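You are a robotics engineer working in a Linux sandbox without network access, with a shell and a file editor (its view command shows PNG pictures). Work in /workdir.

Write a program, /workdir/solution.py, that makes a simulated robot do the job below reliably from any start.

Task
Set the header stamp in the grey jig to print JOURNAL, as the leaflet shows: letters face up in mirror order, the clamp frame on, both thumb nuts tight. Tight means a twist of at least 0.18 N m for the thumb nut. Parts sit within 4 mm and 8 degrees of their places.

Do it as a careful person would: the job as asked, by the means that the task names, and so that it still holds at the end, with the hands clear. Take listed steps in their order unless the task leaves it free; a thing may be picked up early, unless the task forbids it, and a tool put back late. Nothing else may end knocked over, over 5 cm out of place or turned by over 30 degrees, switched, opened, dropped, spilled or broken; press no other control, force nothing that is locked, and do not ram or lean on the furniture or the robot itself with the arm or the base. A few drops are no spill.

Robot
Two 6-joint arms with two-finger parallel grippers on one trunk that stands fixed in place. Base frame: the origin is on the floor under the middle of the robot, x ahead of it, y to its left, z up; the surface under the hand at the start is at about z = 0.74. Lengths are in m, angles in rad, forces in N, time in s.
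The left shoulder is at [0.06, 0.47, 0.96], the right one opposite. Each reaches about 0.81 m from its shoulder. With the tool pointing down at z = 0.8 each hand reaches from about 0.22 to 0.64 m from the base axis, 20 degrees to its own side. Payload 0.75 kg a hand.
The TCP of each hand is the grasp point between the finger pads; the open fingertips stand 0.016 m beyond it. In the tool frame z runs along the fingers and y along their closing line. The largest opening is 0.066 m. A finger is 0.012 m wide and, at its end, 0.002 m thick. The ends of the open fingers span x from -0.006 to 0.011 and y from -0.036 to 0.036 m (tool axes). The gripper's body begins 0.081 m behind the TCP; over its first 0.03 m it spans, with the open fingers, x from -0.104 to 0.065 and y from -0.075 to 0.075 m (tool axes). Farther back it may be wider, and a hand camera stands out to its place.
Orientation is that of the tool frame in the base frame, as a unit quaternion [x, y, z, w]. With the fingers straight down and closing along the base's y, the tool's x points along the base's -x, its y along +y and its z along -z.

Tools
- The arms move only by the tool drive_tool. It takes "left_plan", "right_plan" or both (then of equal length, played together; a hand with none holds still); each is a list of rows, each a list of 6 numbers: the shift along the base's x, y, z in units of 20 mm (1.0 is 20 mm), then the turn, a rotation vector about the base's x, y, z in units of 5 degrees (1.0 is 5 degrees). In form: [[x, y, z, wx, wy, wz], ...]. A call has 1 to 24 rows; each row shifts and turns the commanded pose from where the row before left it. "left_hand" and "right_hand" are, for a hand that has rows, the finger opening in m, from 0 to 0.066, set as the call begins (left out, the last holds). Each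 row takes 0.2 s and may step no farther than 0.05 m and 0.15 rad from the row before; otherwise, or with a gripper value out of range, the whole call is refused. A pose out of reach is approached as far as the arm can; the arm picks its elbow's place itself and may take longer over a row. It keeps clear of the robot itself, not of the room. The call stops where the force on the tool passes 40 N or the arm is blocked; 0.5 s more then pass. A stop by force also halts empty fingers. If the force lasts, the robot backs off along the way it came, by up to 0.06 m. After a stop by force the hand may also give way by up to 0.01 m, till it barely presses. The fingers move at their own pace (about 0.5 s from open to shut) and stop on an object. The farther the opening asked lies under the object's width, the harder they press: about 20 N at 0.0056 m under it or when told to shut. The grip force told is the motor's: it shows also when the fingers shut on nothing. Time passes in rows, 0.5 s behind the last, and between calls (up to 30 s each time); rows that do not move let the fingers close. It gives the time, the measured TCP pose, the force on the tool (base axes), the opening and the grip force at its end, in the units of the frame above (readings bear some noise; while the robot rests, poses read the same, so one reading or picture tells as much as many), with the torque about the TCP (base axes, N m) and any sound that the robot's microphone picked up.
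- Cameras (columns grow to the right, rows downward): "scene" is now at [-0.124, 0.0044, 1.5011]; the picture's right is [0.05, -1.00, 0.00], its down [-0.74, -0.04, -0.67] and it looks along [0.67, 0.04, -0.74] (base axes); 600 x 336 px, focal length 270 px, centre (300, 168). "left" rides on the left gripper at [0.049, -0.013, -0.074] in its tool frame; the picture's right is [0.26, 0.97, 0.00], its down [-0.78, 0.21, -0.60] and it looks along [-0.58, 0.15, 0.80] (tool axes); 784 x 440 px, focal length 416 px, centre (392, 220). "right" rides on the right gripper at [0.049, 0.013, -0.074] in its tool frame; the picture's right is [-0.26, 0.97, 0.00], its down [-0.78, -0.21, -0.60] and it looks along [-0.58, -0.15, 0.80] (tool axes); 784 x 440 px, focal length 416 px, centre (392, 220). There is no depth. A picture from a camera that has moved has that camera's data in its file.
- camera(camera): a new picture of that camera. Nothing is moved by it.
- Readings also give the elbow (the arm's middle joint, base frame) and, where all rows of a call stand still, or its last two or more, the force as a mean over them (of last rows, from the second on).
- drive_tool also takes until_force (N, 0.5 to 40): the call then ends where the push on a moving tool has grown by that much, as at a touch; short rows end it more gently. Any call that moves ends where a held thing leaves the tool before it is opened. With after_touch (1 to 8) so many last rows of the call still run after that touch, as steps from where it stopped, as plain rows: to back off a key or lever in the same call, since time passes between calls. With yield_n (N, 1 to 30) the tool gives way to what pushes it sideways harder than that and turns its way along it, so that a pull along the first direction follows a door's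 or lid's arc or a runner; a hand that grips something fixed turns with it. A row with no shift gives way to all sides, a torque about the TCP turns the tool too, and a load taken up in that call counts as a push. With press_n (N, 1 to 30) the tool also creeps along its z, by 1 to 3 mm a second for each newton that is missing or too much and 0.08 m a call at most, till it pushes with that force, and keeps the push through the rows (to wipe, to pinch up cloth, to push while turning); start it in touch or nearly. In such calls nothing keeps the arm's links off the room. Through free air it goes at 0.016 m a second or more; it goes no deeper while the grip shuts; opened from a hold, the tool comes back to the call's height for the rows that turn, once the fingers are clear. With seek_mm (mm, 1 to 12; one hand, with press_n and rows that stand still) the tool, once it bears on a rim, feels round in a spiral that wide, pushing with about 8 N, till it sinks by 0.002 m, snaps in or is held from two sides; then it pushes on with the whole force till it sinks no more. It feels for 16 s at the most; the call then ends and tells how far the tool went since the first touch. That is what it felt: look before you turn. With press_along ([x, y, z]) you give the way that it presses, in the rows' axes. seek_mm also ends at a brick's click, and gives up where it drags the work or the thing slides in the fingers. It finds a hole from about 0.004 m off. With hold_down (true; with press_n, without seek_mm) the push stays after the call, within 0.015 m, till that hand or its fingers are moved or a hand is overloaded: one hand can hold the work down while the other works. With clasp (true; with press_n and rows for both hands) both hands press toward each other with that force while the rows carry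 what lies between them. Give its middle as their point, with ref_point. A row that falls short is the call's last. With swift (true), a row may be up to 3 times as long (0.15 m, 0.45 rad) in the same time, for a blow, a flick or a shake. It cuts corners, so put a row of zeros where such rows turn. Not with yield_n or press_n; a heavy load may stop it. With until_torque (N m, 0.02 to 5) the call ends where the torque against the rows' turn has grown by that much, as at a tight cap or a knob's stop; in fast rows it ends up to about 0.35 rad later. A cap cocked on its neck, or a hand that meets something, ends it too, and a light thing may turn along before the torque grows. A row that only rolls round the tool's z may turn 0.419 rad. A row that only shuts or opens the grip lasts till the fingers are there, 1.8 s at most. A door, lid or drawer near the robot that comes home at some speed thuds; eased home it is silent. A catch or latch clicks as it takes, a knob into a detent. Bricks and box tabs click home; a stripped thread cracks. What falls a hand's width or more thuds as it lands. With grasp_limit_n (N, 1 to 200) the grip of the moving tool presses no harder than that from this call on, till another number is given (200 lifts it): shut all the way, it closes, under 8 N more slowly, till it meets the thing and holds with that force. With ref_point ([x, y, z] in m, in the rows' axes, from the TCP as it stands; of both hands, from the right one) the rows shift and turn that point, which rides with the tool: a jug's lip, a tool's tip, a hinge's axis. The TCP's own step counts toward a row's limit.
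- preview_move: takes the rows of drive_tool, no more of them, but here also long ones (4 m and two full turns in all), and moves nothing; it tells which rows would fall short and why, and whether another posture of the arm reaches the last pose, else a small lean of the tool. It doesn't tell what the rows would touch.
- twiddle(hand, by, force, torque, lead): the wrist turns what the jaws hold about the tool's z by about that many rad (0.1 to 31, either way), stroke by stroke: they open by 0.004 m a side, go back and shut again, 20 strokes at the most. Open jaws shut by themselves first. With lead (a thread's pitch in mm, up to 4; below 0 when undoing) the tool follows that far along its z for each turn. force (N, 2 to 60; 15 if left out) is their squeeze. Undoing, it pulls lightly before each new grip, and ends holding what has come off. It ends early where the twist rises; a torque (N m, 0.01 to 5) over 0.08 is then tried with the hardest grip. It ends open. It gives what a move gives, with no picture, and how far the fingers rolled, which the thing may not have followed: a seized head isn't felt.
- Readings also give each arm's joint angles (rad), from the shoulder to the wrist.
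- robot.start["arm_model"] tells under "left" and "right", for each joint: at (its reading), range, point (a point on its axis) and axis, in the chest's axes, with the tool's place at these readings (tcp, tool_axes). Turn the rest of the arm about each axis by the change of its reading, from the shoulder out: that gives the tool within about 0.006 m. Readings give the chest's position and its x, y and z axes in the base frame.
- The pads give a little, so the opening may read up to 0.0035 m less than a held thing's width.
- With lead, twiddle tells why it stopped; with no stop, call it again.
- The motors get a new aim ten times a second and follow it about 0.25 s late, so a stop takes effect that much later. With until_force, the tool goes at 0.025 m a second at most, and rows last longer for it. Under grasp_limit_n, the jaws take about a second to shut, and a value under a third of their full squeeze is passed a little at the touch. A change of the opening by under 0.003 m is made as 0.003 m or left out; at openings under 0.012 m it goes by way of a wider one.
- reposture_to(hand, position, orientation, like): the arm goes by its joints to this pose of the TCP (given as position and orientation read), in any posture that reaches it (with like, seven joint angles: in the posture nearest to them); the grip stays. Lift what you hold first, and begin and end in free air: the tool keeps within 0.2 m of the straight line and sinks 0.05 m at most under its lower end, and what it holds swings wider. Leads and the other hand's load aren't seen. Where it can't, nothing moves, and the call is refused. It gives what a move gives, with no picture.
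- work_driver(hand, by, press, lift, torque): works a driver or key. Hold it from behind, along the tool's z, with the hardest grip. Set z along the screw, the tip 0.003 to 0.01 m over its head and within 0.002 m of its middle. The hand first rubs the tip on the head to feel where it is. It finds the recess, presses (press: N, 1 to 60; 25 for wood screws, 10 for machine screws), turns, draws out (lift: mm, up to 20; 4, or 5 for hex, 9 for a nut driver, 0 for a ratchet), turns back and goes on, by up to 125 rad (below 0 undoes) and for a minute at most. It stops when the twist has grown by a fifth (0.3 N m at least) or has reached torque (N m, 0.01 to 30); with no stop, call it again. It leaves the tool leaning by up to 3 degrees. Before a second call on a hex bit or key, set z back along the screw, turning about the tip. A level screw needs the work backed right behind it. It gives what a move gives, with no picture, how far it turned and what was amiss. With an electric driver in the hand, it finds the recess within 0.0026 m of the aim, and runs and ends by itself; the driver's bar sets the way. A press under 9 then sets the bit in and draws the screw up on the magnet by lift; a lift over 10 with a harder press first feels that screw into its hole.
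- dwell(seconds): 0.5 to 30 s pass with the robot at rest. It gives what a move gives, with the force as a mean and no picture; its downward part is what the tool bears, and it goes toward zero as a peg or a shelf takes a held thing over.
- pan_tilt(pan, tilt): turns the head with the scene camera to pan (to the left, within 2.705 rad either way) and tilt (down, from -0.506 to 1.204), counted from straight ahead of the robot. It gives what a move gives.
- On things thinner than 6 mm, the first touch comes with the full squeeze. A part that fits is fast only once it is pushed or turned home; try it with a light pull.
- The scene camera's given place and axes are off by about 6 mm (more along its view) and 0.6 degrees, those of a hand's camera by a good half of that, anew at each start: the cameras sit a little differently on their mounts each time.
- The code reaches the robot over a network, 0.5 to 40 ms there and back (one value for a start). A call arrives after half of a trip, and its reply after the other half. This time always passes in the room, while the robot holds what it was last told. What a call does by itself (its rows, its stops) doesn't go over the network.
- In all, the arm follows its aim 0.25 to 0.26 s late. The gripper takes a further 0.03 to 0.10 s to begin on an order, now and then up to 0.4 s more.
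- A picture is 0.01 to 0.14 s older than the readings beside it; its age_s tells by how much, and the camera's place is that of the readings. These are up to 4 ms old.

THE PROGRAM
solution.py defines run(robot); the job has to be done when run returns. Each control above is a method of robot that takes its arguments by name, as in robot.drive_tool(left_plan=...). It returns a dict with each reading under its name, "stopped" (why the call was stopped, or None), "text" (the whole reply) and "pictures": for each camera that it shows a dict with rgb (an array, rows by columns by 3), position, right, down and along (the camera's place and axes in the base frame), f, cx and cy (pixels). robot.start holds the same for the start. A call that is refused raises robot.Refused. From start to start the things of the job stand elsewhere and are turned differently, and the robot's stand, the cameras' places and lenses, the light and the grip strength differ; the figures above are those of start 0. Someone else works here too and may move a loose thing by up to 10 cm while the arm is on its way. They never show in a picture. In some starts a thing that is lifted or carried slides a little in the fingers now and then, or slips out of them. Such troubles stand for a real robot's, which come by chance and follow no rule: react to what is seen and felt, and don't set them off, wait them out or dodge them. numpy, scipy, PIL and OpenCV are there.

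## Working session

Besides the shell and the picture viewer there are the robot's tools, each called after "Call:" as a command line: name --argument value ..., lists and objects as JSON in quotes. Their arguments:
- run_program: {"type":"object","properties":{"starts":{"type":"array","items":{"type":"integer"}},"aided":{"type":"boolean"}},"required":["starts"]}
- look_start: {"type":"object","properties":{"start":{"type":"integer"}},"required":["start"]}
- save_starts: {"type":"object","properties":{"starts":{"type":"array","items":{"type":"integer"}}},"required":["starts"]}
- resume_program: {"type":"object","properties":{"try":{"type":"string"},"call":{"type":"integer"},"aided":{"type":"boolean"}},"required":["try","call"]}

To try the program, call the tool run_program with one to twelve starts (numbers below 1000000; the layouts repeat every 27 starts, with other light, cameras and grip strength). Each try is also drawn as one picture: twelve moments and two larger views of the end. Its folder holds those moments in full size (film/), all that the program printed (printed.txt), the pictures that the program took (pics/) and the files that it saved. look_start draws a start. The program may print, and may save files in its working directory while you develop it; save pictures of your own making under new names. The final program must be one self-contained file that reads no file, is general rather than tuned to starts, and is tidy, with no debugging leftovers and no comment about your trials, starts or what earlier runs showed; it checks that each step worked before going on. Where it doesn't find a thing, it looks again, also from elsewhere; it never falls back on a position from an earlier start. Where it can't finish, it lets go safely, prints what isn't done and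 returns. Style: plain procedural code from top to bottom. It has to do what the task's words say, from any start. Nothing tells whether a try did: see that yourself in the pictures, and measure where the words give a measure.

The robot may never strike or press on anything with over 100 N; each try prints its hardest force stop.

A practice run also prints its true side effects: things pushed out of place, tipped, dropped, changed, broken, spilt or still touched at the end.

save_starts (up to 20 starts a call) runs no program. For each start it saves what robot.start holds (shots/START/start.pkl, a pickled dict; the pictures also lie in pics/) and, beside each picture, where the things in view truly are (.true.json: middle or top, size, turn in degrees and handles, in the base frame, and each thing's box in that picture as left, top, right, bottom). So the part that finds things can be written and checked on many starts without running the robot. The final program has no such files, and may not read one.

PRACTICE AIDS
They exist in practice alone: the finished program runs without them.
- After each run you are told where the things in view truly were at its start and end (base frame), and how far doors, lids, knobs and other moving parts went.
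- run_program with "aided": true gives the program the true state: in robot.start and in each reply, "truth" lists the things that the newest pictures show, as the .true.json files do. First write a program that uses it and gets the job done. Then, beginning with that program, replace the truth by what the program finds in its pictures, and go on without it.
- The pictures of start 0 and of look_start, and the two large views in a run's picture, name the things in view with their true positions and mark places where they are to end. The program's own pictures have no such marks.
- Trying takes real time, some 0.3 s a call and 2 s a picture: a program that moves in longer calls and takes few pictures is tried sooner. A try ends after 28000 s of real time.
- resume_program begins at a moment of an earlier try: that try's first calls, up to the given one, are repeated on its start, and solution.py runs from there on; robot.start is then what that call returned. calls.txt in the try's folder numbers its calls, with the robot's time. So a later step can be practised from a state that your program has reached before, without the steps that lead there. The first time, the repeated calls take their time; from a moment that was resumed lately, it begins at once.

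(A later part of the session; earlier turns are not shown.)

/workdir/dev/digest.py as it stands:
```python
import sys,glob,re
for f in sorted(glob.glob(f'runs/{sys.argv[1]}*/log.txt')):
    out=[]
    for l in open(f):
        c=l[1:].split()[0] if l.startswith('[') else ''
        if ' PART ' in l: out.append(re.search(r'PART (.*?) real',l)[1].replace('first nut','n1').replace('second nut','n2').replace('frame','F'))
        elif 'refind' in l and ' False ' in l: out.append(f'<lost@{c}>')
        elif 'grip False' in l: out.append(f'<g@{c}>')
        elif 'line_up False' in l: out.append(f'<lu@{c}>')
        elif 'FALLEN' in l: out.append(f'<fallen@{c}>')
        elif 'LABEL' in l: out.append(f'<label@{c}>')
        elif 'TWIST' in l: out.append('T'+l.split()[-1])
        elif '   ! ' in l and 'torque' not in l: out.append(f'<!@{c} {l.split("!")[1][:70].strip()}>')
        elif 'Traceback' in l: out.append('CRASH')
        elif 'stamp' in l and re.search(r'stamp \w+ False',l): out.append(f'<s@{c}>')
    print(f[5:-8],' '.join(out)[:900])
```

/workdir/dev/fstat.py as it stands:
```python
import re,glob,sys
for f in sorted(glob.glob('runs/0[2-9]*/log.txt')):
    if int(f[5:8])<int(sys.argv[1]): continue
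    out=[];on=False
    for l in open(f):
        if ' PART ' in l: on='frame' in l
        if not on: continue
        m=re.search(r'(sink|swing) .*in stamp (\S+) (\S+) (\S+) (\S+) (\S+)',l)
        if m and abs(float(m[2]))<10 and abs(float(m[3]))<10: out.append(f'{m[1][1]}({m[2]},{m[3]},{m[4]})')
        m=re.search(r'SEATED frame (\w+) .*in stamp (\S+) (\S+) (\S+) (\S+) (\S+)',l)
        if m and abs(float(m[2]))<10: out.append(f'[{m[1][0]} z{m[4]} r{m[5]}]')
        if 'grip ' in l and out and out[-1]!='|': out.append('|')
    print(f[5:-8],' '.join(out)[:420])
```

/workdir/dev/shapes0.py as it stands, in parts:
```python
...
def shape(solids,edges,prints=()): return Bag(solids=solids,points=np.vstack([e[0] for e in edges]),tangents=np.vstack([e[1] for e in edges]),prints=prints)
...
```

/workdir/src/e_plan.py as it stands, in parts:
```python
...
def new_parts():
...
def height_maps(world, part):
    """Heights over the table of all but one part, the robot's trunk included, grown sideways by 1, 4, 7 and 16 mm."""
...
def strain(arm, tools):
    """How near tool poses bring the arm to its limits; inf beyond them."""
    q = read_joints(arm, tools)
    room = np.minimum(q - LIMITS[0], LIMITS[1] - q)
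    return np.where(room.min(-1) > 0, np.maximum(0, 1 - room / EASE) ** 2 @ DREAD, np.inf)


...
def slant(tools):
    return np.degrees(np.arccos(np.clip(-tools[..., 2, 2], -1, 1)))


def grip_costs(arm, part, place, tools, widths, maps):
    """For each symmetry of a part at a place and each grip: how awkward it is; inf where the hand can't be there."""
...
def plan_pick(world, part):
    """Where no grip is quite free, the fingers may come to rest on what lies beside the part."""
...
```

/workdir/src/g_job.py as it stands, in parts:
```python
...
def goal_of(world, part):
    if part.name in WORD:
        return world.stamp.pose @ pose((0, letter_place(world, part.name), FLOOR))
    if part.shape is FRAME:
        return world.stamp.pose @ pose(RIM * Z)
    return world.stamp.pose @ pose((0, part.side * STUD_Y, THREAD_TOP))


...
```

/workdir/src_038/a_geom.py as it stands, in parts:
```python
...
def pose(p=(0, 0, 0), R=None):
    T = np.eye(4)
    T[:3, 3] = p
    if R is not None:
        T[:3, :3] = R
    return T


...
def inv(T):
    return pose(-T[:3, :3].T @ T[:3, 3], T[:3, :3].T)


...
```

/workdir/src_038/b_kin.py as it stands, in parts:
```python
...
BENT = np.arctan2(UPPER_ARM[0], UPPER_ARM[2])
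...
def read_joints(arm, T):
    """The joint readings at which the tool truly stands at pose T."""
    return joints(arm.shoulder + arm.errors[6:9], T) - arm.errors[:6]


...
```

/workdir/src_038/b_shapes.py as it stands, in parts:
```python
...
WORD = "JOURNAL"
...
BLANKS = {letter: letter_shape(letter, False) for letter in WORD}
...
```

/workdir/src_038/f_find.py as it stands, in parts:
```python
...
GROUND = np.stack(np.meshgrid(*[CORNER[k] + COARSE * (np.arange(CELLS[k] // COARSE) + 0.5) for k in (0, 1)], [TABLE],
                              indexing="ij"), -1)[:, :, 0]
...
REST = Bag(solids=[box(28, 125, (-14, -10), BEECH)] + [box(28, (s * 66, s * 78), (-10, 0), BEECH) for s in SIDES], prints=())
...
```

```bash
cd /workdir; python3 dev/digest.py 039; python3 dev/fstat.py 39; awk '/PART R/{f=1} f' runs/039_start164/log.txt | grep -v "miss .* elbow" | cut -c1-230 | head -120
```

```text
039_start162 J J O U R N A L F F n1 n1 n1 T0.33 n2 n2 T0.38
039_start163 J O U R R N A L F n1 n1 <lost@221> n1 T0.26 n2 n2 n2 T0.37
039_start164 J J O O <lost@97> <fallen@97> <label@102> O U R R R R R R R R R R R R R R
039_start166 J O U U R N A L F F F n1 n1 T0.21 n2 n2 <lost@375> n2 n2 T0.21
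039_start167 J O O U U R R N A L F n1 n1 <lost@243> n1 n1 T0.32 n2 <!@379 drive_tool stopped in row 8 (left hand): the held thing left the tool> <fallen@386> n2 <fallen@407> n2 n2 n2 T0.36
039_start169 J O U R R N A L F F F <lu@260> <lu@268> n1 n1 T0.22 n2 n2 n2 T0.39
039_start171 J J O U U U U U U U U U U U U U U
039_start172 J O U U R N A L F F n1 n1 T0.31 n2 n2 T0.43
039_start175 J O U R N A L F F <lu@219> n1 n1 <lost@243> n1 n1 T0.43 n2 n2 n2 T0.40
039_start178 J J O U R N N A A A L F n1 n1 n1 T0.27 n2 n2 T0.31
039_start181 J O <lost@73> U R R N A L F n1 n1 T0.30 n2 n2 T0.37
039_start182 J J O O U U R R N A L F F n1 n1 n1 <lu@357> <!@440 drive_tool None right hand out of reach, approached as far as the arm> T0.39 n2 n2 <lu@496> n2 T0.42
039_start162 i(-0.3,-0.9,50.3) i(-0.6,-1.5,45.5) i(0.2,-0.7,37.7) [T z36.1 r-0.3]
039_start163 i(-0.7,-0.9,50.2) i(-0.1,-0.8,46.9) i(0.0,-0.5,38.1) [T z37.3 r0.1]
039_start164 
039_start166 i(-0.1,-2.0,54.0) i(-0.7,-0.7,47.4) i(-0.4,-0.5,39.2) [F z41.2 r-1.2] [F z40.4 r-1.9] i(-1.6,0.3,40.1) | i(0.2,1.3,51.7) i(-0.1,1.1,47.3) i(0.2,0.5,37.8) [T z38.7 r-0.6]
039_start167 i(-0.3,0.5,51.1) i(-0.6,0.4,46.5) i(0.1,0.1,38.2) [T z37.7 r-0.7]
039_start169 i(-0.4,0.1,50.6) i(-0.8,-0.3,47.4) i(0.4,-0.7,42.9) w(1.1,-0.9,42.7) w(1.1,-1.0,42.5) | i(1.3,-3.7,56.5) | i(-1.7,0.0,51.5) i(-2.2,1.7,44.8) i(-0.5,0.5,36.9) [T z37.5 r0.2]
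039_start171 
039_start172 i(-0.3,1.6,50.7) i(-0.0,1.0,46.6) i(0.1,1.2,37.8) [T z37.8 r-0.0]
039_start175 i(-1.4,1.7,48.4) i(-1.6,1.9,44.0) i(-0.2,0.5,37.3) [T z37.2 r-0.0]
039_start178 i(-0.6,-0.1,50.7) i(-0.1,0.1,46.6) i(0.0,0.3,38.2) [T z36.5 r-0.0]
039_start181 i(-0.3,-0.1,50.8) i(-0.7,-0.1,47.6) i(-1.0,0.1,37.7) [T z35.9 r0.5]
039_start182 i(-0.3,0.3,50.1) i(0.2,-0.0,46.8) i(-0.7,0.8,38.0) [T z38.1 r-0.1]
[136 290s] PART R real 516s cpu 74s
[136 290s]  plan R right cost 8.2 final True w 20.0 tool in part [ 0.   1.2 35.6] z [-0.    0.26 -0.97] x [-0.   1.   0.3] to 512.7 -33.8 770.0 0.0 0.0 -0.4 lean 0
[137 296s]     travel right True [ 496. -337.  831.] miss 0.4 0.9 3.5 -0.0 -0.0 0.1 gap 65.9
[138 296s]   refind R True score 0.85 alike 0.84 n 132 moved -0.8 -0.2 0.8 -0.1 -0.2 -0.0 | truth-est [ 5.1  5.3 -0.3] yaw -0.4 tilt 0
[138 296s]  SEATED R False -13.7 -291.5 -26.2 -0.1 -0.3 -14.2 in stamp -11.6 -290.5 3.8 -0.1 -0.3 -14.2
[139 298s]    line_up True 1.2 -0.4 -0.5 0.0 -0.2 -0.2 z 7.8
[140 299s]    sink 0.4 -0.1 -0.9 0.1 -0.2 -0.3 in stamp -11.2 -290.7 2.8 -0.1 -0.5 -14.5
[141 300s]    fingers 0 -> 18.9 force 32.3
[141 300s]  plan right right cost 12.8 final False w 20.0 tool in part [-0.   0.6 33.6] z [ 0.    0.26 -0.97] x [0.  1.  0.3] to 365.0 -5.0 740.0 0.0 0.0 0.0 lean 0
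[142 306s]     travel right True [365.  -4. 799.] miss 0.9 0.3 -0.6 0.1 0.2 -0.1 gap 18.9
[143 306s]   grip True score 0.68 alike 0.00 n 62 moved 0.1 -0.2 0.3 0.2 -0.1 -0.3 gap 18.9 | truth-est [ 2.1  4.9 -0.3] yaw 0.5 tilt 0
[144 308s]    line_up True -1.3 0.5 -0.1 0.0 -0.0 0.2 z 5.0
[145 309s]    sink -0.8 0.6 2.4 0.1 -0.0 0.1 in stamp -148.7 29.5 -0.1 0.1 -0.0 0.5
[146 310s]    fingers 35.0 -> 34.8 force 0.1
[147 312s]     travel right True [365.  -4. 799.] miss -0.9 -0.3 -0.6 0.3 0.2 -0.0 gap 34.8
[148 313s]    fingers 66.0 -> 65.9 force 0.0
[149 313s]   refind R True score 0.83 alike 0.89 n 140 moved 0.2 0.1 -0.1 -0.2 -0.3 -0.4 | truth-est [1.7 4.2 0.7] yaw 0.2 tilt 0
[149 313s]  SEATED R False -148.3 29.6 -30.2 -0.1 -0.3 0.2 in stamp -148.5 29.6 -0.2 -0.1 -0.3 0.2
[149 313s] PART R real 550s cpu 79s
[149 313s]  plan R right cost 8.2 final True w 20.0 tool in part [ 0.   1.2 35.6] z [-0.    0.26 -0.97] x [-0.   1.   0.3] to 512.7 -33.8 770.0 0.0 0.0 -0.4 lean 0
[150 318s]     travel right True [364. -18. 831.] miss 0.8 0.3 1.6 -0.3 -0.1 0.1 gap 65.9
[151 318s]   refind R True score 0.78 alike 0.89 n 138 moved -0.1 0.1 -0.2 -0.1 0.2 0.4 | truth-est [1.7 4.1 0.9] yaw -0.1 tilt 0
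[151 318s]  SEATED R False -148.4 29.7 -30.4 -0.2 -0.0 0.5 in stamp -148.6 29.8 -0.4 -0.2 -0.0 0.5
[152 320s]    line_up True 0.2 0.0 -1.3 -0.2 -0.0 -0.0 z 3.6
[153 320s]    sink 0.4 -0.2 -0.1 -0.1 -0.1 -0.0 in stamp -148.2 29.6 -0.4 -0.3 -0.1 0.5
[154 321s]    fingers 0 -> 18.9 force 33.2
[154 321s]  plan right right cost 12.8 final False w 20.0 tool in part [-0.   0.6 33.1] z [ 0.    0.26 -0.97] x [0.  1.  0.3] to 365.0 -5.0 740.0 0.0 0.0 0.0 lean 0
[155 326s]     travel right True [365.  -4. 798.] miss 0.4 0.0 0.1 0.4 -0.1 -0.2 gap 18.9
[156 326s]   grip True score 0.69 alike 0.00 n 61 moved 0.0 -0.3 -0.2 0.2 0.0 -0.6 gap 18.9 | truth-est [1.5 4.2 0.6] yaw -0.2 tilt 0
[157 328s]    line_up True -0.4 -1.0 -0.5 -0.0 0.1 0.2 z 5.0
[158 329s]    sink -0.2 -0.9 2.0 -0.0 0.2 -0.1 in stamp -148.0 27.9 -0.5 -0.0 0.2 0.3
[159 330s]    fingers 35.0 -> 34.8 force 0.0
[160 332s]     travel right True [365.  -4. 798.] miss -1.0 0.2 -0.0 -0.2 0.2 -0.1 gap 34.8
[161 333s]    fingers 66.0 -> 65.9 force 0.1
[162 333s]   refind R True score 0.86 alike 0.90 n 139 moved -0.1 -0.0 0.2 -0.1 -0.3 -0.4 | truth-est [2.3 4.9 0.8] yaw 0.5 tilt 0
[162 333s]  SEATED R False -147.9 27.9 -30.3 -0.1 -0.1 -0.1 in stamp -148.1 27.9 -0.3 -0.1 -0.1 -0.1
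[162 333s] PART R real 591s cpu 85s
[162 333s]  plan R right cost 8.2 final True w 20.0 tool in part [ 0.   1.2 35.6] z [-0.    0.26 -0.97] x [-0.   1.   0.3] to 512.7 -33.8 770.0 0.0 0.0 -0.4 lean 0
[163 338s]     travel right True [364. -20. 831.] miss 0.3 -0.5 -1.2 -0.1 -0.0 0.2 gap 65.9
[164 338s]   refind R True score 0.80 alike 0.90 n 137 moved -0.1 0.2 -0.2 0.1 0.5 0.3 | truth-est [2.2 4.7 1. ] yaw 0.2 tilt 0
[164 338s]  SEATED R False -148.0 28.1 -30.5 -0.0 0.4 0.2 in stamp -148.2 28.1 -0.5 -0.0 0.4 0.2
[166 342s]    line_up True -0.3 0.6 0.4 0.0 -0.2 -0.2 z 3.5
[167 342s]    sink -1.2 -0.9 -2.0 -0.3 0.2 -0.1 in stamp -149.4 27.2 -2.5 -0.3 0.5 0.0
[168 343s]    fingers 0 -> 18.9 force 32.9
[168 343s]  plan right right cost 12.8 final False w 20.0 tool in part [ 0.   1.7 33.8] z [-0.    0.26 -0.97] x [-0.   1.   0.3] to 365.0 -5.0 740.0 0.0 0.0 0.0 lean 0
[169 349s]     travel right True [365.  -3. 799.] miss -0.3 -0.2 1.4 0.0 0.2 -0.0 gap 18.9
[170 349s]   grip True score 0.68 alike 0.00 n 60 moved 0.0 0.6 0.3 0.5 -0.2 -0.1 gap 18.9 | truth-est [2.4 4.7 0.8] yaw 0.2 tilt 0
[171 350s]    line_up True -0.5 0.2 -0.8 0.2 0.0 0.0 z 5.0
[172 351s]    sink 0.1 0.4 1.7 0.3 -0.0 0.0 in stamp -147.8 29.3 -0.8 0.3 -0.0 0.4
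[173 352s]    fingers 35.0 -> 34.8 force 0.0
[174 355s]     travel right True [365.  -3. 799.] miss 1.3 -0.2 -0.1 0.1 -0.1 0.1 gap 34.8
[175 356s]    fingers 66.0 -> 65.9 force 0.0
[176 356s]   refind R True score 0.85 alike 0.90 n 140 moved 0.0 0.0 0.2 -0.3 -0.0 -0.2 | truth-est [1.9 4.5 1.1] yaw 0.2 tilt 0
[176 356s]  SEATED R False -147.6 29.3 -30.6 0.0 -0.1 0.2 in stamp -147.8 29.3 -0.6 0.0 -0.1 0.2
[176 356s] PART R real 632s cpu 90s
[176 356s]  plan R right cost 8.2 final True w 20.0 tool in part [ 0.   1.2 35.6] z [-0.    0.26 -0.97] x [-0.   1.   0.3] to 512.7 -33.8 770.0 0.0 0.0 -0.4 lean 0
[177 360s]     travel right True [365. -18. 831.] miss -0.7 -0.3 -0.0 -0.1 0.0 0.2 gap 65.9
[178 360s]   refind R True score 0.72 alike 0.90 n 137 moved 0.0 0.2 0.1 -0.0 0.1 0.3 | truth-est [1.9 4.3 1. ] yaw -0.1 tilt 0
[178 360s]  SEATED R False -147.6 29.5 -30.5 0.0 0.1 0.5 in stamp -147.8 29.6 -0.5 0.0 0.1 0.5
[179 362s]    line_up True 0.4 0.9 -0.6 -0.0 0.1 -0.2 z 3.5
[180 363s]    sink 0.2 0.4 0.5 0.1 0.0 -0.3 in stamp -147.6 29.9 -0.0 0.1 0.1 0.2
[181 364s]    fingers 0 -> 18.9 force 33.0
[181 364s]  plan right right cost 12.8 final False w 20.0 tool in part [-0.   1.3 35. ] z [ 0.    0.26 -0.97] x [0.  1.  0.3] to 365.0 -5.0 740.0 0.0 0.0 0.0 lean 0
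[182 368s]     travel right True [365.  -4. 800.] miss 0.0 -1.2 1.1 0.1 0.0 -0.1 gap 18.9
[183 368s]   grip True score 0.66 alike 0.00 n 60 moved 0.0 -0.6 0.2 0.1 0.1 0.2 gap 18.9 | truth-est [2.  4.8 0.2] yaw 0.9 tilt 0
[184 370s]    line_up True -1.5 0.3 -2.2 -0.2 0.0 -0.3 z 5.0
[185 371s]    sink -1.2 0.6 2.1 -0.0 0.0 -0.1 in stamp -149.1 29.5 -0.4 -0.0 0.0 0.3
[186 372s]    fingers 35.0 -> 34.8 force 0.0
[187 375s]     travel right True [365.  -4. 800.] miss 2.3 0.1 1.8 0.1 0.0 -0.1 gap 34.8
[188 376s]    fingers 66.0 -> 65.9 force 0.1
[189 376s]   refind R True score 0.84 alike 0.90 n 140 moved -0.0 0.3 -0.1 -0.0 0.3 -0.0 | truth-est [2.1 4.1 1. ] yaw 0.1 tilt 0
[189 376s]  SEATED R False -148.9 29.7 -30.5 -0.0 0.4 0.3 in stamp -149.1 29.7 -0.5 -0.0 0.4 0.3
[189 376s] PART R real 667s cpu 95s
[189 376s]  plan R right cost 8.2 final True w 20.0 tool in part [ 0.   1.2 35.6] z [-0.    0.26 -0.97] x [-0.   1.   0.3] to 512.7 -33.8 770.0 0.0 0.0 -0.4 lean 0
[190 381s]     travel right True [364. -18. 831.] miss -0.9 0.1 -1.3 0.0 0.0 0.2 gap 65.9
[191 381s]   refind R True score 0.78 alike 0.90 n 137 moved 0.0 -0.0 0.1 0.0 0.0 0.3 | truth-est [2.1 4.2 0.9] yaw -0.2 tilt 0
[191 381s]  SEATED R False -148.9 29.7 -30.4 0.0 0.4 0.6 in stamp -149.1 29.7 -0.4 0.0 0.4 0.6
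[194 386s]    line_up True -0.4 0.6 1.4 -0.2 0.0 0.1 z 3.6
[195 387s]    sink 0.7 -0.9 0.6 -0.4 0.0 0.1 in stamp -148.4 28.8 0.3 -0.4 0.4 0.7
[196 388s]    fingers 0 -> 18.9 force 32.5
[196 388s]  plan right right cost 12.8 final False w 20.0 tool in part [-0.   1.3 35.6] z [ 0.    0.26 -0.97] x [0.  1.  0.3] to 365.0 -5.0 740.0 0.0 0.0 0.0 lean 0
[197 392s]     travel right True [365.  -4. 801.] miss 0.4 -1.2 -0.1 -0.0 0.1 0.2 gap 18.9
[198 392s]   grip True score 0.66 alike 0.00 n 63 moved 0.0 0.1 0.1 0.3 -0.1 -0.0 gap 18.9 | truth-est [1.6 4.2 0.6] yaw 0.8 tilt 0
[199 394s]    line_up True 0.3 -0.7 -0.9 -0.4 0.0 -0.3 z 5.0
[200 395s]    sink 0.6 0.9 1.9 -0.0 0.0 -0.1 in stamp -147.3 29.8 -0.6 -0.0 0.0 0.3
[201 396s]    fingers 35.0 -> 34.8 force 0.1
[202 398s]     travel right True [365.  -4. 801.] miss 0.9 1.4 0.6 0.3 -0.2 0.1 gap 34.8
[203 399s]    fingers 66.0 -> 65.9 force 0.1
[204 399s]   refind R True score 0.85 alike 0.90 n 139 moved 0.3 0.0 0.2 -0.1 -0.1 0.2 | truth-est [2.2 5.  0.9] yaw -0.1 tilt 0
[204 399s]  SEATED R False -146.8 29.8 -30.4 -0.1 -0.1 0.4 in stamp -147.0 29.8 -0.4 -0.1 -0.1 0.4
[204 399s] PART R real 708s cpu 101s
[204 399s]  plan R right cost 8.2 final True w 20.0 tool in part [ 0.   1.2 35.6] z [-0.    0.26 -0.97] x [-0.   1.   0.3] to 512.7 -33.8 770.0 0.0 0.0 -0.4 lean 0
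[205 404s]     travel right True [366. -18. 831.] miss -1.4 -0.1 1.3 0.1 -0.0 0.1 gap 65.9
[206 404s]   refind R True score 0.76 alike 0.90 n 128 moved 0.0 0.3 0.2 0.1 -0.0 0.2 | truth-est [2.2 4.7 0.6] yaw -0.3 tilt 0
[206 404s]  SEATED R False -146.8 30.1 -30.1 -0.0 -0.1 0.7 in stamp -147.0 30.1 -0.1 -0.0 -0.1 0.7
[207 406s]    line_up True 0.6 0.3 1.1 -0.0 -0.1 -0.1 z 3.9
[208 407s]    sink 0.6 0.2 0.2 -0.0 -0.1 -0.3 in stamp -146.4 30.4 0.0 -0.0 -0.2 0.4
[209 408s]    fingers 0 -> 18.9 force 33.1
[209 408s]  plan right right cost 12.8 final False w 20.0 tool in part [ 0.   1.1 34.8] z [-0.    0.26 -0.97] x [0.  1.  0.3] to 365.0 -5.0 740.0 0.0 0.0 0.0 lean 0
[210 413s]     travel right True [365.  -4. 800.] miss 1.2 -0.7 -0.4 -0.2 0.1 0.0 gap 18.9
[211 413s]   grip True score 0.67 alike 0.00 n 61 moved 0.0 -0.6 -0.2 0.2 0.0 0.2 gap 18.9 | truth-est [1.8 4.3 0.1] yaw 0.8 tilt 0
[212 414s]    line_up True -0.0 0.1 -1.2 -0.0 -0.1 -0.1 z 5.0
[213 415s]    sink 0.1 0.5 2.1 0.2 -0.2 -0.1 in stamp -147.8 29.3 -0.4 0.2 -0.2 0.3
[214 416s]    fingers 35.0 -> 34.8 force 0.1
[215 419s]     travel right True [365.  -4. 800.] miss -0.8 0.9 -0.8 0.4 0.1 -0.2 gap 34.8
[216 420s]    fingers 66.0 -> 65.9 force 0.2
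[217 420s]   refind R True score 0.86 alike 0.90 n 139 moved -0.3 0.1 0.0 -0.1 0.1 0.0 | truth-est [2.2 4.5 0.8] yaw 0.1 tilt 0
[217 420s]  SEATED R False -147.9 29.4 -30.3 0.0 -0.1 0.3 in stamp -148.1 29.4 -0.3 0.0 -0.1 0.3
[217 420s] PART R real 749s cpu 106s
[217 420s]  plan R right cost 8.2 final True w 20.0 tool in part [ 0.   1.2 35.6] z [-0.    0.26 -0.97] x [-0.   1.   0.3] to 512.7 -33.8 770.0 0.0 0.0 -0.4 lean 0
[218 425s]     travel right True [365. -18. 831.] miss -0.4 -1.3 0.9 -0.1 -0.2 0.1 gap 65.9
[219 425s]   refind R True score 0.76 alike 0.91 n 128 moved 0.2 0.1 0.1 0.2 0.3 0.4 | truth-est [1.9 4.4 0.8] yaw -0.2 tilt 0
[219 425s]  SEATED R False -147.7 29.5 -30.3 0.2 0.3 0.6 in stamp -147.9 29.5 -0.3 0.2 0.3 0.6
[220 426s]    line_up True 0.1 -1.3 0.4 -0.2 -0.1 0.2 z 3.7
[221 427s]    sink -1.2 -1.9 -1.3 -0.3 0.5 -0.2 in stamp -149.1 27.6 -1.6 -0.0 0.8 0.4
[222 428s]    fingers 0 -> 18.9 force 32.5
[222 428s]  plan right right cost 12.8 final False w 20.0 tool in part [ 0.1 -0.8 34. ] z [-0.01  0.25 -0.97] x [0.  1.  0.3] to 365.0 -5.0 740.0 0.0 0.0 0.0 lean 0
[223 433s]     travel right True [365.  -6. 799.] miss 0.4 1.7 0.3 -0.1 0.3 -0.2 gap 18.9
[224 433s]   grip True score 0.66 alike 0.00 n 68 moved 0.1 -0.5 0.2 -0.4 0.1 -0.3 gap 18.9 | truth-est [ 1.6  4.7 -0.1] yaw 0.5 tilt 1
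[225 434s]    line_up True -1.2 -1.5 0.1 -0.2 -0.0 -0.1 z 5.0
```

```bash
cd /workdir && awk '/PART U/{f=1} f' runs/039_start171/log.txt | grep -v "miss .* elbow" | cut -c1-230 | head -110
```

```text
[106 239s] PART U real 418s cpu 58s
[106 239s]  plan U right cost 7.3 final True w 20.0 tool in part [ 0.   2.1 35.8] z [-0.    0.17 -0.98] x [-0.   1.   0.2] to 506.3 -50.1 770.0 0.0 0.0 -0.0 lean 0
[107 244s]     travel right True [ 525. -255.  831.] miss -0.6 2.0 3.0 0.1 -0.1 0.0 gap 65.8
[108 244s]   refind U True score 0.59 alike 0.55 n 135 moved 0.4 0.3 0.6 0.2 -0.1 0.3 | truth-est [7.1 2.4 1.5] yaw -0.2 tilt 0
[108 244s]  SEATED U False 18.7 -197.2 -28.0 0.2 -0.1 3.2 in stamp 18.8 -214.4 2.0 0.2 -0.1 3.2
[109 246s]    line_up True 0.9 0.9 -0.3 -0.1 0.0 0.0 z 6.0
[110 247s]    sink -0.4 1.0 0.7 0.2 0.1 0.2 in stamp 18.3 -213.3 2.7 0.3 -0.0 3.4
[111 248s]    fingers 0 -> 18.9 force 33.1
[111 248s]  plan right right cost 11.4 final False w 20.0 tool in part [ 0.   2.6 36.5] z [-0.    0.18 -0.98] x [0.  1.  0.2] to 365.0 -80.0 740.0 -0.0 -0.0 -150.0 lean 0
[113 260s]     travel right True [366. -82. 801.] miss 0.5 1.2 -0.4 -0.0 0.1 -0.0 gap 18.9
[114 260s]   grip True score 0.78 alike 0.00 n 71 moved -0.0 0.3 0.8 -0.5 0.2 0.3 gap 18.9 | truth-est [8.5 2.4 1.1] yaw -0.2 tilt 0
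[115 262s]    line_up True 0.3 -0.3 -0.3 0.1 -0.1 0.1 z 5.0
[116 262s]    sink 0.4 -0.2 1.4 0.2 -0.1 0.1 in stamp -140.9 -47.3 -1.1 0.2 0.2 -149.9
[117 263s]    fingers 35.0 -> 34.7 force 0.0
[118 266s]     travel right True [366. -82. 801.] miss -0.7 1.8 0.6 -0.3 -0.2 0.1 gap 34.7
[119 267s]    fingers 66.0 -> 65.8 force 0.1
[120 267s]   refind U True score 0.78 alike 0.92 n 132 moved -0.1 -0.3 1.1 -0.2 0.3 -0.3 | truth-est [8.7 2.5 0.4] yaw 0.2 tilt 0
[120 267s]  SEATED U False -141.0 -30.4 -29.9 -0.2 0.0 -150.2 in stamp -141.0 -47.6 0.1 -0.2 0.0 -150.2
[120 267s] PART U real 462s cpu 64s
[120 267s]  plan U right cost 7.3 final True w 20.0 tool in part [ 0.   2.1 35.8] z [-0.    0.17 -0.98] x [-0.   1.   0.2] to 506.3 -50.1 770.0 0.0 0.0 -0.0 lean 0
[121 272s]     travel right True [362. -74. 831.] miss -0.4 -3.1 -2.3 -0.2 0.3 -0.1 gap 65.8
[122 272s]   refind U True score 0.83 alike 0.91 n 135 moved 0.2 -0.4 0.2 0.1 -0.2 0.1 | truth-est [8.6 2.9 0.2] yaw 0.1 tilt 0
[122 272s]  SEATED U False -140.8 -30.8 -29.7 0.1 0.0 -150.1 in stamp -140.8 -48.0 0.3 0.1 0.0 -150.1
[124 275s]    line_up True 0.5 -1.1 0.1 0.3 -0.1 -0.2 z 4.3
[125 276s]    sink -0.5 -4.2 -4.2 -0.4 0.2 -0.3 in stamp -141.3 -52.2 -3.9 -0.3 -0.5 -150.4
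[126 277s]    fingers 0 -> 18.9 force 32.6
[126 277s]  plan right right cost 11.4 final False w 20.0 tool in part [-0.1  5.  31.6] z [ 0.01  0.18 -0.98] x [-0.   1.   0.2] to 365.0 -80.0 740.0 -0.0 -0.0 -150.0 lean 0
[127 282s]     travel right True [368. -84. 797.] miss 0.3 -1.1 -0.1 0.2 -0.1 0.1 gap 18.9
[128 282s]   grip True score 0.86 alike 0.00 n 51 moved -0.9 1.4 -0.3 -0.4 -0.5 1.1 gap 18.9 | truth-est [ 8.7  2.5 -0.1] yaw 0.8 tilt 1
[129 285s]    line_up True -1.5 0.4 -0.6 -0.5 0.2 0.1 z 5.0
[130 286s]    sink 0.2 0.9 2.4 -0.2 -0.0 0.0 in stamp -141.0 -46.3 -0.1 -0.1 -0.3 -150.0
[131 288s]    fingers 35.0 -> 34.7 force 0.1
[132 290s]     travel right True [368. -84. 797.] miss 0.0 1.2 -0.5 -0.2 0.1 -0.1 gap 34.7
[133 291s]    fingers 66.0 -> 65.8 force 0.1
[134 291s]   refind U True score 0.76 alike 0.91 n 132 moved -0.1 -0.2 0.7 0.2 0.1 -0.1 | truth-est [ 8.8  3.4 -0.1] yaw 0.0 tilt 0
[134 291s]  SEATED U False -141.1 -29.3 -29.4 -0.1 -0.0 -150.0 in stamp -141.1 -46.5 0.6 -0.1 -0.0 -150.0
[134 291s] PART U real 503s cpu 72s
[134 291s]  plan U right cost 7.3 final True w 20.0 tool in part [ 0.   2.1 35.8] z [-0.    0.17 -0.98] x [-0.   1.   0.2] to 506.3 -50.1 770.0 0.0 0.0 -0.0 lean 0
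[135 296s]     travel right True [361. -73. 831.] miss 0.5 0.8 2.0 0.3 -0.3 0.1 gap 65.8
[136 296s]   refind U True score 0.79 alike 0.92 n 127 moved 0.1 -0.1 0.4 0.0 0.2 0.3 | truth-est [ 8.7  3.4 -0.5] yaw -0.2 tilt 0
[136 296s]  SEATED U False -141.0 -29.3 -29.0 -0.4 0.1 -149.8 in stamp -141.0 -46.6 1.0 -0.4 0.1 -149.8
[137 298s]    line_up True -0.3 -0.1 -0.4 -0.1 0.1 0.0 z 5.0
[138 299s]    sink -1.1 -1.1 -1.3 -0.3 0.4 0.0 in stamp -142.1 -47.7 -0.3 -1.0 -0.2 -149.7
[139 300s]    fingers 0 -> 18.9 force 32.7
[139 300s]  plan right right cost 11.4 final False w 20.0 tool in part [-0.1  2.5 34.3] z [ 0.01  0.17 -0.98] x [0.  1.  0.2] to 365.0 -80.0 740.0 -0.0 -0.0 -150.0 lean 0
[140 304s]     travel right True [366. -82. 799.] miss 0.4 -0.4 -0.7 0.2 0.0 -0.1 gap 18.9
[141 304s]   grip True score 0.77 alike 0.00 n 65 moved -0.3 0.4 -0.7 -0.5 0.0 -0.1 gap 18.9 | truth-est [ 8.   2.8 -0.1] yaw 0.1 tilt 1
[142 306s]    line_up True -0.5 -0.7 0.4 0.1 -0.0 -0.2 z 5.0
[143 307s]    sink -0.1 -0.8 2.2 0.1 -0.2 -0.2 in stamp -141.3 -47.9 -0.3 0.3 0.1 -150.2
[144 308s]    fingers 35.0 -> 34.7 force 0.0
[145 310s]     travel right True [366. -82. 799.] miss 1.0 0.2 0.3 -0.3 0.2 -0.0 gap 34.7
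[146 311s]    fingers 66.0 -> 65.8 force 0.1
[147 311s]   refind U True score 0.78 alike 0.93 n 132 moved -0.4 0.1 0.6 0.1 0.0 0.3 | truth-est [8.5 2.7 0.2] yaw -0.1 tilt 0
[147 311s]  SEATED U False -141.7 -30.6 -29.7 0.3 0.2 -149.9 in stamp -141.7 -47.8 0.3 0.3 0.2 -149.9
[147 311s] PART U real 542s cpu 77s
[147 311s]  plan U right cost 7.3 final True w 20.0 tool in part [ 0.   2.1 35.8] z [-0.    0.17 -0.98] x [-0.   1.   0.2] to 506.3 -50.1 770.0 0.0 0.0 -0.0 lean 0
[148 316s]     travel right True [360. -74. 831.] miss -2.0 0.4 -1.0 0.1 -0.2 0.1 gap 65.8
[149 316s]   refind U True score 0.83 alike 0.92 n 131 moved 0.1 -0.3 0.3 0.1 0.0 0.3 | truth-est [ 8.4  3.  -0.1] yaw -0.4 tilt 0
[149 316s]  SEATED U False -141.6 -30.8 -29.4 0.3 0.4 -149.6 in stamp -141.6 -48.0 0.6 0.3 0.4 -149.6
[150 318s]    line_up True 0.9 0.2 0.5 -0.1 0.0 0.0 z 4.6
[151 319s]    sink 0.7 -0.0 -1.0 0.0 -0.0 0.0 in stamp -140.9 -48.1 -0.4 0.4 0.4 -149.5
[152 320s]    fingers 0 -> 18.9 force 33.2
[152 320s]  plan right right cost 11.4 final False w 20.0 tool in part [ 0.   2.4 34.4] z [-0.    0.17 -0.98] x [-0.   1.   0.2] to 365.0 -80.0 740.0 -0.0 -0.0 -150.0 lean 0
[153 325s]     travel right True [366. -82. 799.] miss -0.8 -0.1 -0.0 0.1 0.2 0.2 gap 18.9
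[154 325s]   grip True score 0.81 alike 0.00 n 69 moved -0.2 0.3 -1.1 -0.6 -0.2 -0.2 gap 18.9 | truth-est [9.  2.6 0.7] yaw -0.0 tilt 0
[155 326s]    line_up True 0.7 -1.1 -0.4 -0.1 -0.1 -0.4 z 5.0
[156 327s]    sink 1.4 -0.5 2.2 0.1 -0.2 -0.1 in stamp -139.8 -47.7 -0.3 0.2 0.1 -150.1
[157 328s]    fingers 35.0 -> 34.7 force 0.1
[158 331s]     travel right True [366. -82. 799.] miss 1.4 0.4 1.3 -0.1 -0.0 -0.1 gap 34.7
[159 332s]    fingers 66.0 -> 65.8 force 0.0
[160 332s]   refind U True score 0.79 alike 0.93 n 133 moved -0.1 0.1 0.6 -0.0 0.3 -0.5 | truth-est [8.6 2.5 0.2] yaw -0.4 tilt 0
[160 332s]  SEATED U False -139.9 -30.4 -29.7 -0.1 0.2 -150.6 in stamp -139.9 -47.6 0.3 -0.1 0.2 -150.6
[160 332s] PART U real 580s cpu 83s
[160 332s]  plan U right cost 7.3 final True w 20.0 tool in part [ 0.   2.1 35.8] z [-0.    0.17 -0.98] x [-0.   1.   0.2] to 506.3 -50.1 770.0 0.0 0.0 -0.0 lean 0
[161 337s]     travel right True [363. -74. 831.] miss -0.2 -0.2 -0.2 0.1 0.1 0.2 gap 65.8
[162 337s]   refind U True score 0.82 alike 0.92 n 134 moved 0.0 -0.1 0.1 0.1 0.0 -0.1 | truth-est [8.6 2.6 0.1] yaw -0.3 tilt 0
[162 337s]  SEATED U False -139.9 -30.4 -29.6 -0.1 0.3 -150.7 in stamp -139.9 -47.6 0.4 -0.1 0.3 -150.7
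[163 338s]    line_up True 0.8 -0.4 0.5 0.1 -0.0 -0.2 z 4.4
[164 339s]    sink 0.4 -0.7 0.3 0.1 -0.0 -0.1 in stamp -139.5 -48.4 0.8 -0.1 0.4 -150.9
[165 340s]    fingers 0 -> 18.9 force 33.1
[165 340s]  plan right right cost 11.4 final False w 20.0 tool in part [ 0.   3.4 35.2] z [-0.    0.18 -0.98] x [0.  1.  0.2] to 365.0 -80.0 740.0 -0.0 -0.0 -150.0 lean 0
[166 345s]     travel right True [367. -83. 800.] miss -1.2 1.0 0.5 0.1 -0.4 0.3 gap 18.9
[167 345s]   grip True score 0.81 alike 0.00 n 69 moved 0.2 -0.2 -0.7 -0.6 -0.5 0.2 gap 18.9 | truth-est [ 9.   2.  -0.3] yaw -0.4 tilt 1
[168 346s]    line_up True -1.3 -1.0 -2.3 -0.1 0.3 -0.2 z 5.0
[169 347s]    sink -1.5 -1.3 2.2 -0.3 0.3 -0.2 in stamp -142.7 -48.5 -0.3 -0.5 -0.3 -150.2
[170 348s]    fingers 35.0 -> 34.7 force 0.0
[171 351s]     travel right True [367. -83. 800.] miss 0.9 -0.2 1.4 0.2 -0.2 -0.1 gap 34.7
[172 352s]    fingers 66.0 -> 65.8 force 0.0
[173 352s]   refind U True score 0.75 alike 0.92 n 132 moved -0.2 0.1 0.4 0.2 -0.1 0.1 | truth-est [8.7 2.2 0.4] yaw 0.1 tilt 0
[173 352s]  SEATED U False -143.0 -31.2 -29.9 -0.2 -0.1 -150.1 in stamp -143.0 -48.4 0.1 -0.2 -0.1 -150.1
[173 352s] PART U real 613s cpu 88s
[173 352s]  plan U right cost 7.3 final True w 20.0 tool in part [ 0.   2.1 35.8] z [-0.    0.17 -0.98] x [-0.   1.   0.2] to 506.3 -50.1 770.0 0.0 0.0 -0.0 lean 0
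[174 357s]     travel right True [360. -74. 831.] miss -0.4 -1.8 -1.8 -0.3 0.3 0.1 gap 65.8
[175 357s]   refind U True score 0.78 alike 0.92 n 134 moved 0.3 -0.3 0.1 0.2 -0.2 0.2 | truth-est [8.5 2.5 0.2] yaw -0.0 tilt 0
[175 357s]  SEATED U False -142.7 -31.4 -29.7 0.1 0.1 -150.0 in stamp -142.7 -48.6 0.3 0.1 0.1 -150.0
[176 359s]    line_up True 0.3 1.0 0.5 0.1 0.0 -0.1 z 4.3
[177 360s]    sink 0.4 0.5 0.3 0.1 0.1 0.0 in stamp -142.3 -48.1 0.6 0.0 0.2 -149.9
[178 360s]    fingers 0 -> 18.9 force 33.4
[178 360s]  plan right right cost 11.4 final False w 20.0 tool in part [ 0.   2.8 34.9] z [-0.    0.18 -0.98] x [0.  1.  0.2] to 365.0 -80.0 740.0 -0.0 -0.0 -150.0 lean 0
[179 366s]     travel right True [366. -82. 800.] miss -0.6 0.2 0.7 -0.2 -0.0 -0.0 gap 18.9
[180 366s]   grip True score 0.81 alike 0.00 n 69 moved -0.0 -0.1 -0.6 -0.5 0.1 -0.0 gap 18.9 | truth-est [8.6 2.9 0.4] yaw 0.1 tilt 0
[181 367s]    line_up True -0.3 1.2 0.8 0.3 -0.1 -0.2 z 5.0
[182 368s]    sink -0.3 0.3 2.0 0.0 0.1 0.1 in stamp -141.5 -46.9 -0.5 -0.1 0.1 -149.9
[183 369s]    fingers 35.0 -> 34.7 force 0.1
[184 372s]     travel right True [366. -82. 800.] miss 1.9 -0.8 -0.7 -0.0 0.1 0.1 gap 34.7
[185 373s]    fingers 66.0 -> 65.8 force 0.1
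[186 373s]   refind U True score 0.77 alike 0.92 n 132 moved -0.3 0.1 0.7 0.1 0.0 -0.1 | truth-est [8.6 2.7 0.4] yaw -0.0 tilt 0
[186 373s]  SEATED U False -141.8 -29.6 -29.9 -0.1 0.3 -150.0 in stamp -141.8 -46.8 0.1 -0.1 0.3 -150.0
[186 373s] PART U real 658s cpu 94s
[186 373s]  plan U right cost 7.3 final True w 20.0 tool in part [ 0.   2.1 35.8] z [-0.    0.17 -0.98] x [-0.   1.   0.2] to 506.3 -50.1 770.0 0.0 0.0 -0.0 lean 0
```

```bash
cd /workdir && cat dev/load.py; ls runs/039_start164/state_* runs/039_start171/state_* | head -40; cat > dev/loop.py <<'E'
import sys,glob,pickle,base64,numpy as np
src=''.join(open(f).read() for f in sorted(glob.glob('src/*.py')))
exec(src)
np.set_printoptions(precision=2,suppress=True,linewidth=200)
def restore(path):
    s=pickle.load(open(path,'rb')); w=Bag(parts=new_parts(),stamp=s['stamp'],sights=s['sights'],arms=s['arms'],doubt=s['doubt'],rests=[(REST,T) for T in s['rests']],mirages=[])
    w.bare=np.unpackbits(s['bare'])[:GROUND[...,0].size].reshape(GROUND.shape[:2])>0
    for n,d in s['parts'].items():
        vars(w.parts[n]).update(d)
        if n in WORD and w.parts[n].fallen: w.parts[n].shape=BLANKS[n]
    return w
if __name__=='__main__':
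  for path,name in (('runs/039_start164/state_149.pkl','R'),('runs/039_start171/state_120.pkl','U')):
    w=restore(path); p=w.parts[name]; p.goal=goal_of(w,p); plan=plan_pick(w,p); print(name,plan.arm.name,plan.cost,plan.final)
    maps=height_maps(w,p); tool=inv(plan.grip)[None]
    for lee in ((0,0,1),(0,0,3.5),(0,1,3.5),(0,2.5,3.5)):
        T=p.goal@pose(lee)@tool
        print(lee,grip_costs(plan.arm,p,p.goal@pose(lee),tool,np.array([20.]),maps),strain(plan.arm,T),strain(plan.arm,pose(28*Z)@T),read_joints(plan.arm,pose(28*Z)@T)[0]-[0,0,BENT,0,0,0])
    for arm in w.arms:
        c=(grip_costs(arm,p,p.goal@pose(Z),p.tools,p.widths,maps)+(slant(p.tools)/p.fuss)**2+p.efforts)[0]
        for k in np.argsort(c)[:12]: print('  ',arm.name,round(c[k],2),p.tools[k][:3,3],p.tools[k][:3,2],p.tools[k][:3,0])
E
python3 dev/loop.py
```

```text
import glob as _g
for f in sorted(_g.glob('/workdir/src/*.py'))+['/workdir/dev/vis.py']: exec(compile(open(f).read(),f,'exec'))
runs/039_start164/state_102.pkl
runs/039_start164/state_119.pkl
runs/039_start164/state_136.pkl
runs/039_start164/state_149.pkl
runs/039_start164/state_162.pkl
runs/039_start164/state_176.pkl
runs/039_start164/state_189.pkl
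runs/039_start164/state_204.pkl
runs/039_start164/state_217.pkl
runs/039_start164/state_230.pkl
runs/039_start164/state_244.pkl
runs/039_start164/state_257.pkl
runs/039_start164/state_270.pkl
runs/039_start164/state_284.pkl
runs/039_start164/state_297.pkl
runs/039_start164/state_311.pkl
runs/039_start164/state_56.pkl
runs/039_start164/state_70.pkl
runs/039_start164/state_88.pkl
runs/039_start164/state_95.pkl
runs/039_start171/state_106.pkl
runs/039_start171/state_120.pkl
runs/039_start171/state_134.pkl
runs/039_start171/state_147.pkl
runs/039_start171/state_160.pkl
runs/039_start171/state_173.pkl
runs/039_start171/state_186.pkl
runs/039_start171/state_200.pkl
runs/039_start171/state_214.pkl
runs/039_start171/state_228.pkl
runs/039_start171/state_243.pkl
runs/039_start171/state_257.pkl
runs/039_start171/state_271.pkl
runs/039_start171/state_285.pkl
runs/039_start171/state_50.pkl
runs/039_start171/state_65.pkl
runs/039_start171/state_87.pkl
R right 8.19896610659602 True
(0, 0, 1) [[6.04]] [3.83] [4.75] [0.7  1.09 0.34 0.25 1.31 2.22]
(0, 0, 3.5) [[6.16]] [3.89] [4.87] [0.7  1.09 0.34 0.25 1.32 2.22]
(0, 1, 3.5) [[inf]] [4.11] [inf] [0.7  1.1  0.32 0.25 1.32 2.22]
(0, 2.5, 3.5) [[inf]] [4.49] [inf] [0.7  1.11 0.3  0.25 1.33 2.23]
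   left 10.71 [ 0.   11.31 34.01] [-0.   -0.57 -0.82] [-0.   -0.82  0.57]
   left 10.71 [-0.   11.31 34.01] [ 0.   -0.57 -0.82] [-0.    0.82 -0.57]
   left 10.86 [ 0.    9.07 33.43] [-0.   -0.64 -0.77] [-0.   -0.77  0.64]
   left 10.91 [ 0.    8.31 34.01] [-0.   -0.57 -0.82] [-0.   -0.82  0.57]
   left 10.91 [-0.    8.31 34.01] [ 0.   -0.57 -0.82] [-0.    0.82 -0.57]
   left 10.93 [ 0.   12.07 33.43] [-0.   -0.64 -0.77] [-0.   -0.77  0.64]
   left 11.04 [-0.    9.31 34.01] [ 0.   -0.57 -0.82] [-0.    0.82 -0.57]
   left 11.04 [ 0.    9.31 34.01] [-0.   -0.57 -0.82] [-0.   -0.82  0.57]
   left 11.09 [ 0.   10.07 33.43] [-0.   -0.64 -0.77] [-0.   -0.77  0.64]
   left 11.31 [-0.   10.31 34.01] [ 0.   -0.57 -0.82] [-0.    0.82 -0.57]
   left 11.31 [ 0.   10.31 34.01] [-0.   -0.57 -0.82] [-0.   -0.82  0.57]
   left 11.44 [ 0.   11.07 33.43] [-0.   -0.64 -0.77] [-0.   -0.77  0.64]
   right 7.92 [ 0.    1.15 35.63] [-0.    0.26 -0.97] [-0.    0.97  0.26]
   right 8.3 [ 0.    3.24 35.34] [-0.    0.34 -0.94] [-0.    0.94  0.34]
   right 8.38 [ 0.    2.35 34.97] [-0.    0.42 -0.91] [-0.    0.91  0.42]
   right inf [1.24 0.   1.66] [ 0.34 -0.    0.94] [-0.94  0.    0.34]
   right inf [ 1.24  0.   13.66] [ 0.34 -0.    0.94] [-0.94  0.    0.34]
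   right inf [-7.85  0.    1.37] [ 0.26 -0.    0.97] [-0.97  0.    0.26]
   right inf [-7.85  0.   13.37] [ 0.26 -0.    0.97] [-0.97  0.    0.26]
   right inf [-2.85  0.    1.37] [ 0.26 -0.    0.97] [-0.97  0.    0.26]
   right inf [-2.85  0.   13.37] [ 0.26 -0.    0.97] [-0.97  0.    0.26]
   right inf [2.15 0.   1.37] [ 0.26 -0.    0.97] [-0.97  0.    0.26]
   right inf [ 2.15  0.   13.37] [ 0.26 -0.    0.97] [-0.97  0.    0.26]
   right inf [-4.65  0.    2.03] [ 0.42 -0.    0.91] [-0.91  0.    0.42]
U right 7.324386564587216 True
(0, 0, 1) [[5.81]] [3.69] [4.68] [0.71 1.08 0.34 0.15 1.36 2.21]
(0, 0, 3.5) [[5.94]] [3.75] [4.81] [0.71 1.08 0.34 0.15 1.37 2.21]
(0, 1, 3.5) [[inf]] [3.97] [inf] [0.71 1.08 0.33 0.15 1.38 2.21]
(0, 2.5, 3.5) [[inf]] [4.33] [inf] [0.71 1.1  0.3  0.15 1.39 2.22]
   left 11.57 [ 0.   12.07 33.43] [-0.   -0.64 -0.77] [-0.   -0.77  0.64]
   left 12.04 [ 0.    9.07 33.43] [-0.   -0.64 -0.77] [-0.   -0.77  0.64]
   left 12.13 [ 0.   11.07 33.43] [-0.   -0.64 -0.77] [-0.   -0.77  0.64]
   left 12.18 [-0.   12.07 33.43] [ 0.   -0.64 -0.77] [-0.    0.77 -0.64]
   left 12.22 [-0.    9.07 33.43] [ 0.   -0.64 -0.77] [-0.    0.77 -0.64]
   left 12.22 [ 0.   10.07 33.43] [-0.   -0.64 -0.77] [-0.   -0.77  0.64]
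   left 12.41 [-0.   10.07 33.43] [ 0.   -0.64 -0.77] [-0.    0.77 -0.64]
   left 12.73 [-0.   11.07 33.43] [ 0.   -0.64 -0.77] [-0.    0.77 -0.64]
   left 12.85 [-0.   11.31 34.01] [ 0.   -0.57 -0.82] [-0.    0.82 -0.57]
   left 12.85 [ 0.   11.31 34.01] [-0.   -0.57 -0.82] [-0.   -0.82  0.57]
   left 12.87 [ 0.   14.07 33.43] [-0.   -0.64 -0.77] [-0.   -0.77  0.64]
   left 12.92 [ 0.   12.78 32.78] [-0.   -0.71 -0.71] [-0.   -0.71  0.71]
   right 6.94 [ 0.    3.24 35.34] [-0.    0.34 -0.94] [-0.    0.94  0.34]
   right 7.13 [ 0.    4.15 35.63] [-0.    0.26 -0.97] [-0.    0.97  0.26]
   right 7.2 [ 0.    2.09 35.83] [-0.    0.17 -0.98] [-0.    0.98  0.17]
   right 8.04 [ 0.    3.09 35.83] [-0.    0.17 -0.98] [-0.    0.98  0.17]
   right inf [1.24 0.   1.66] [ 0.34 -0.    0.94] [-0.94  0.    0.34]
   right inf [ 1.24  0.   13.66] [ 0.34 -0.    0.94] [-0.94  0.    0.34]
   right inf [-7.85  0.    1.37] [ 0.26 -0.    0.97] [-0.97  0.    0.26]
   right inf [-7.85  0.   13.37] [ 0.26 -0.    0.97] [-0.97  0.    0.26]
   right inf [-2.85  0.    1.37] [ 0.26 -0.    0.97] [-0.97  0.    0.26]
   right inf [-2.85  0.   13.37] [ 0.26 -0.    0.97] [-0.97  0.    0.26]
   right inf [2.15 0.   1.37] [ 0.26 -0.    0.97] [-0.97  0.    0.26]
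   right inf [ 2.15  0.   13.37] [ 0.26 -0.    0.97] [-0.97  0.    0.26]
```

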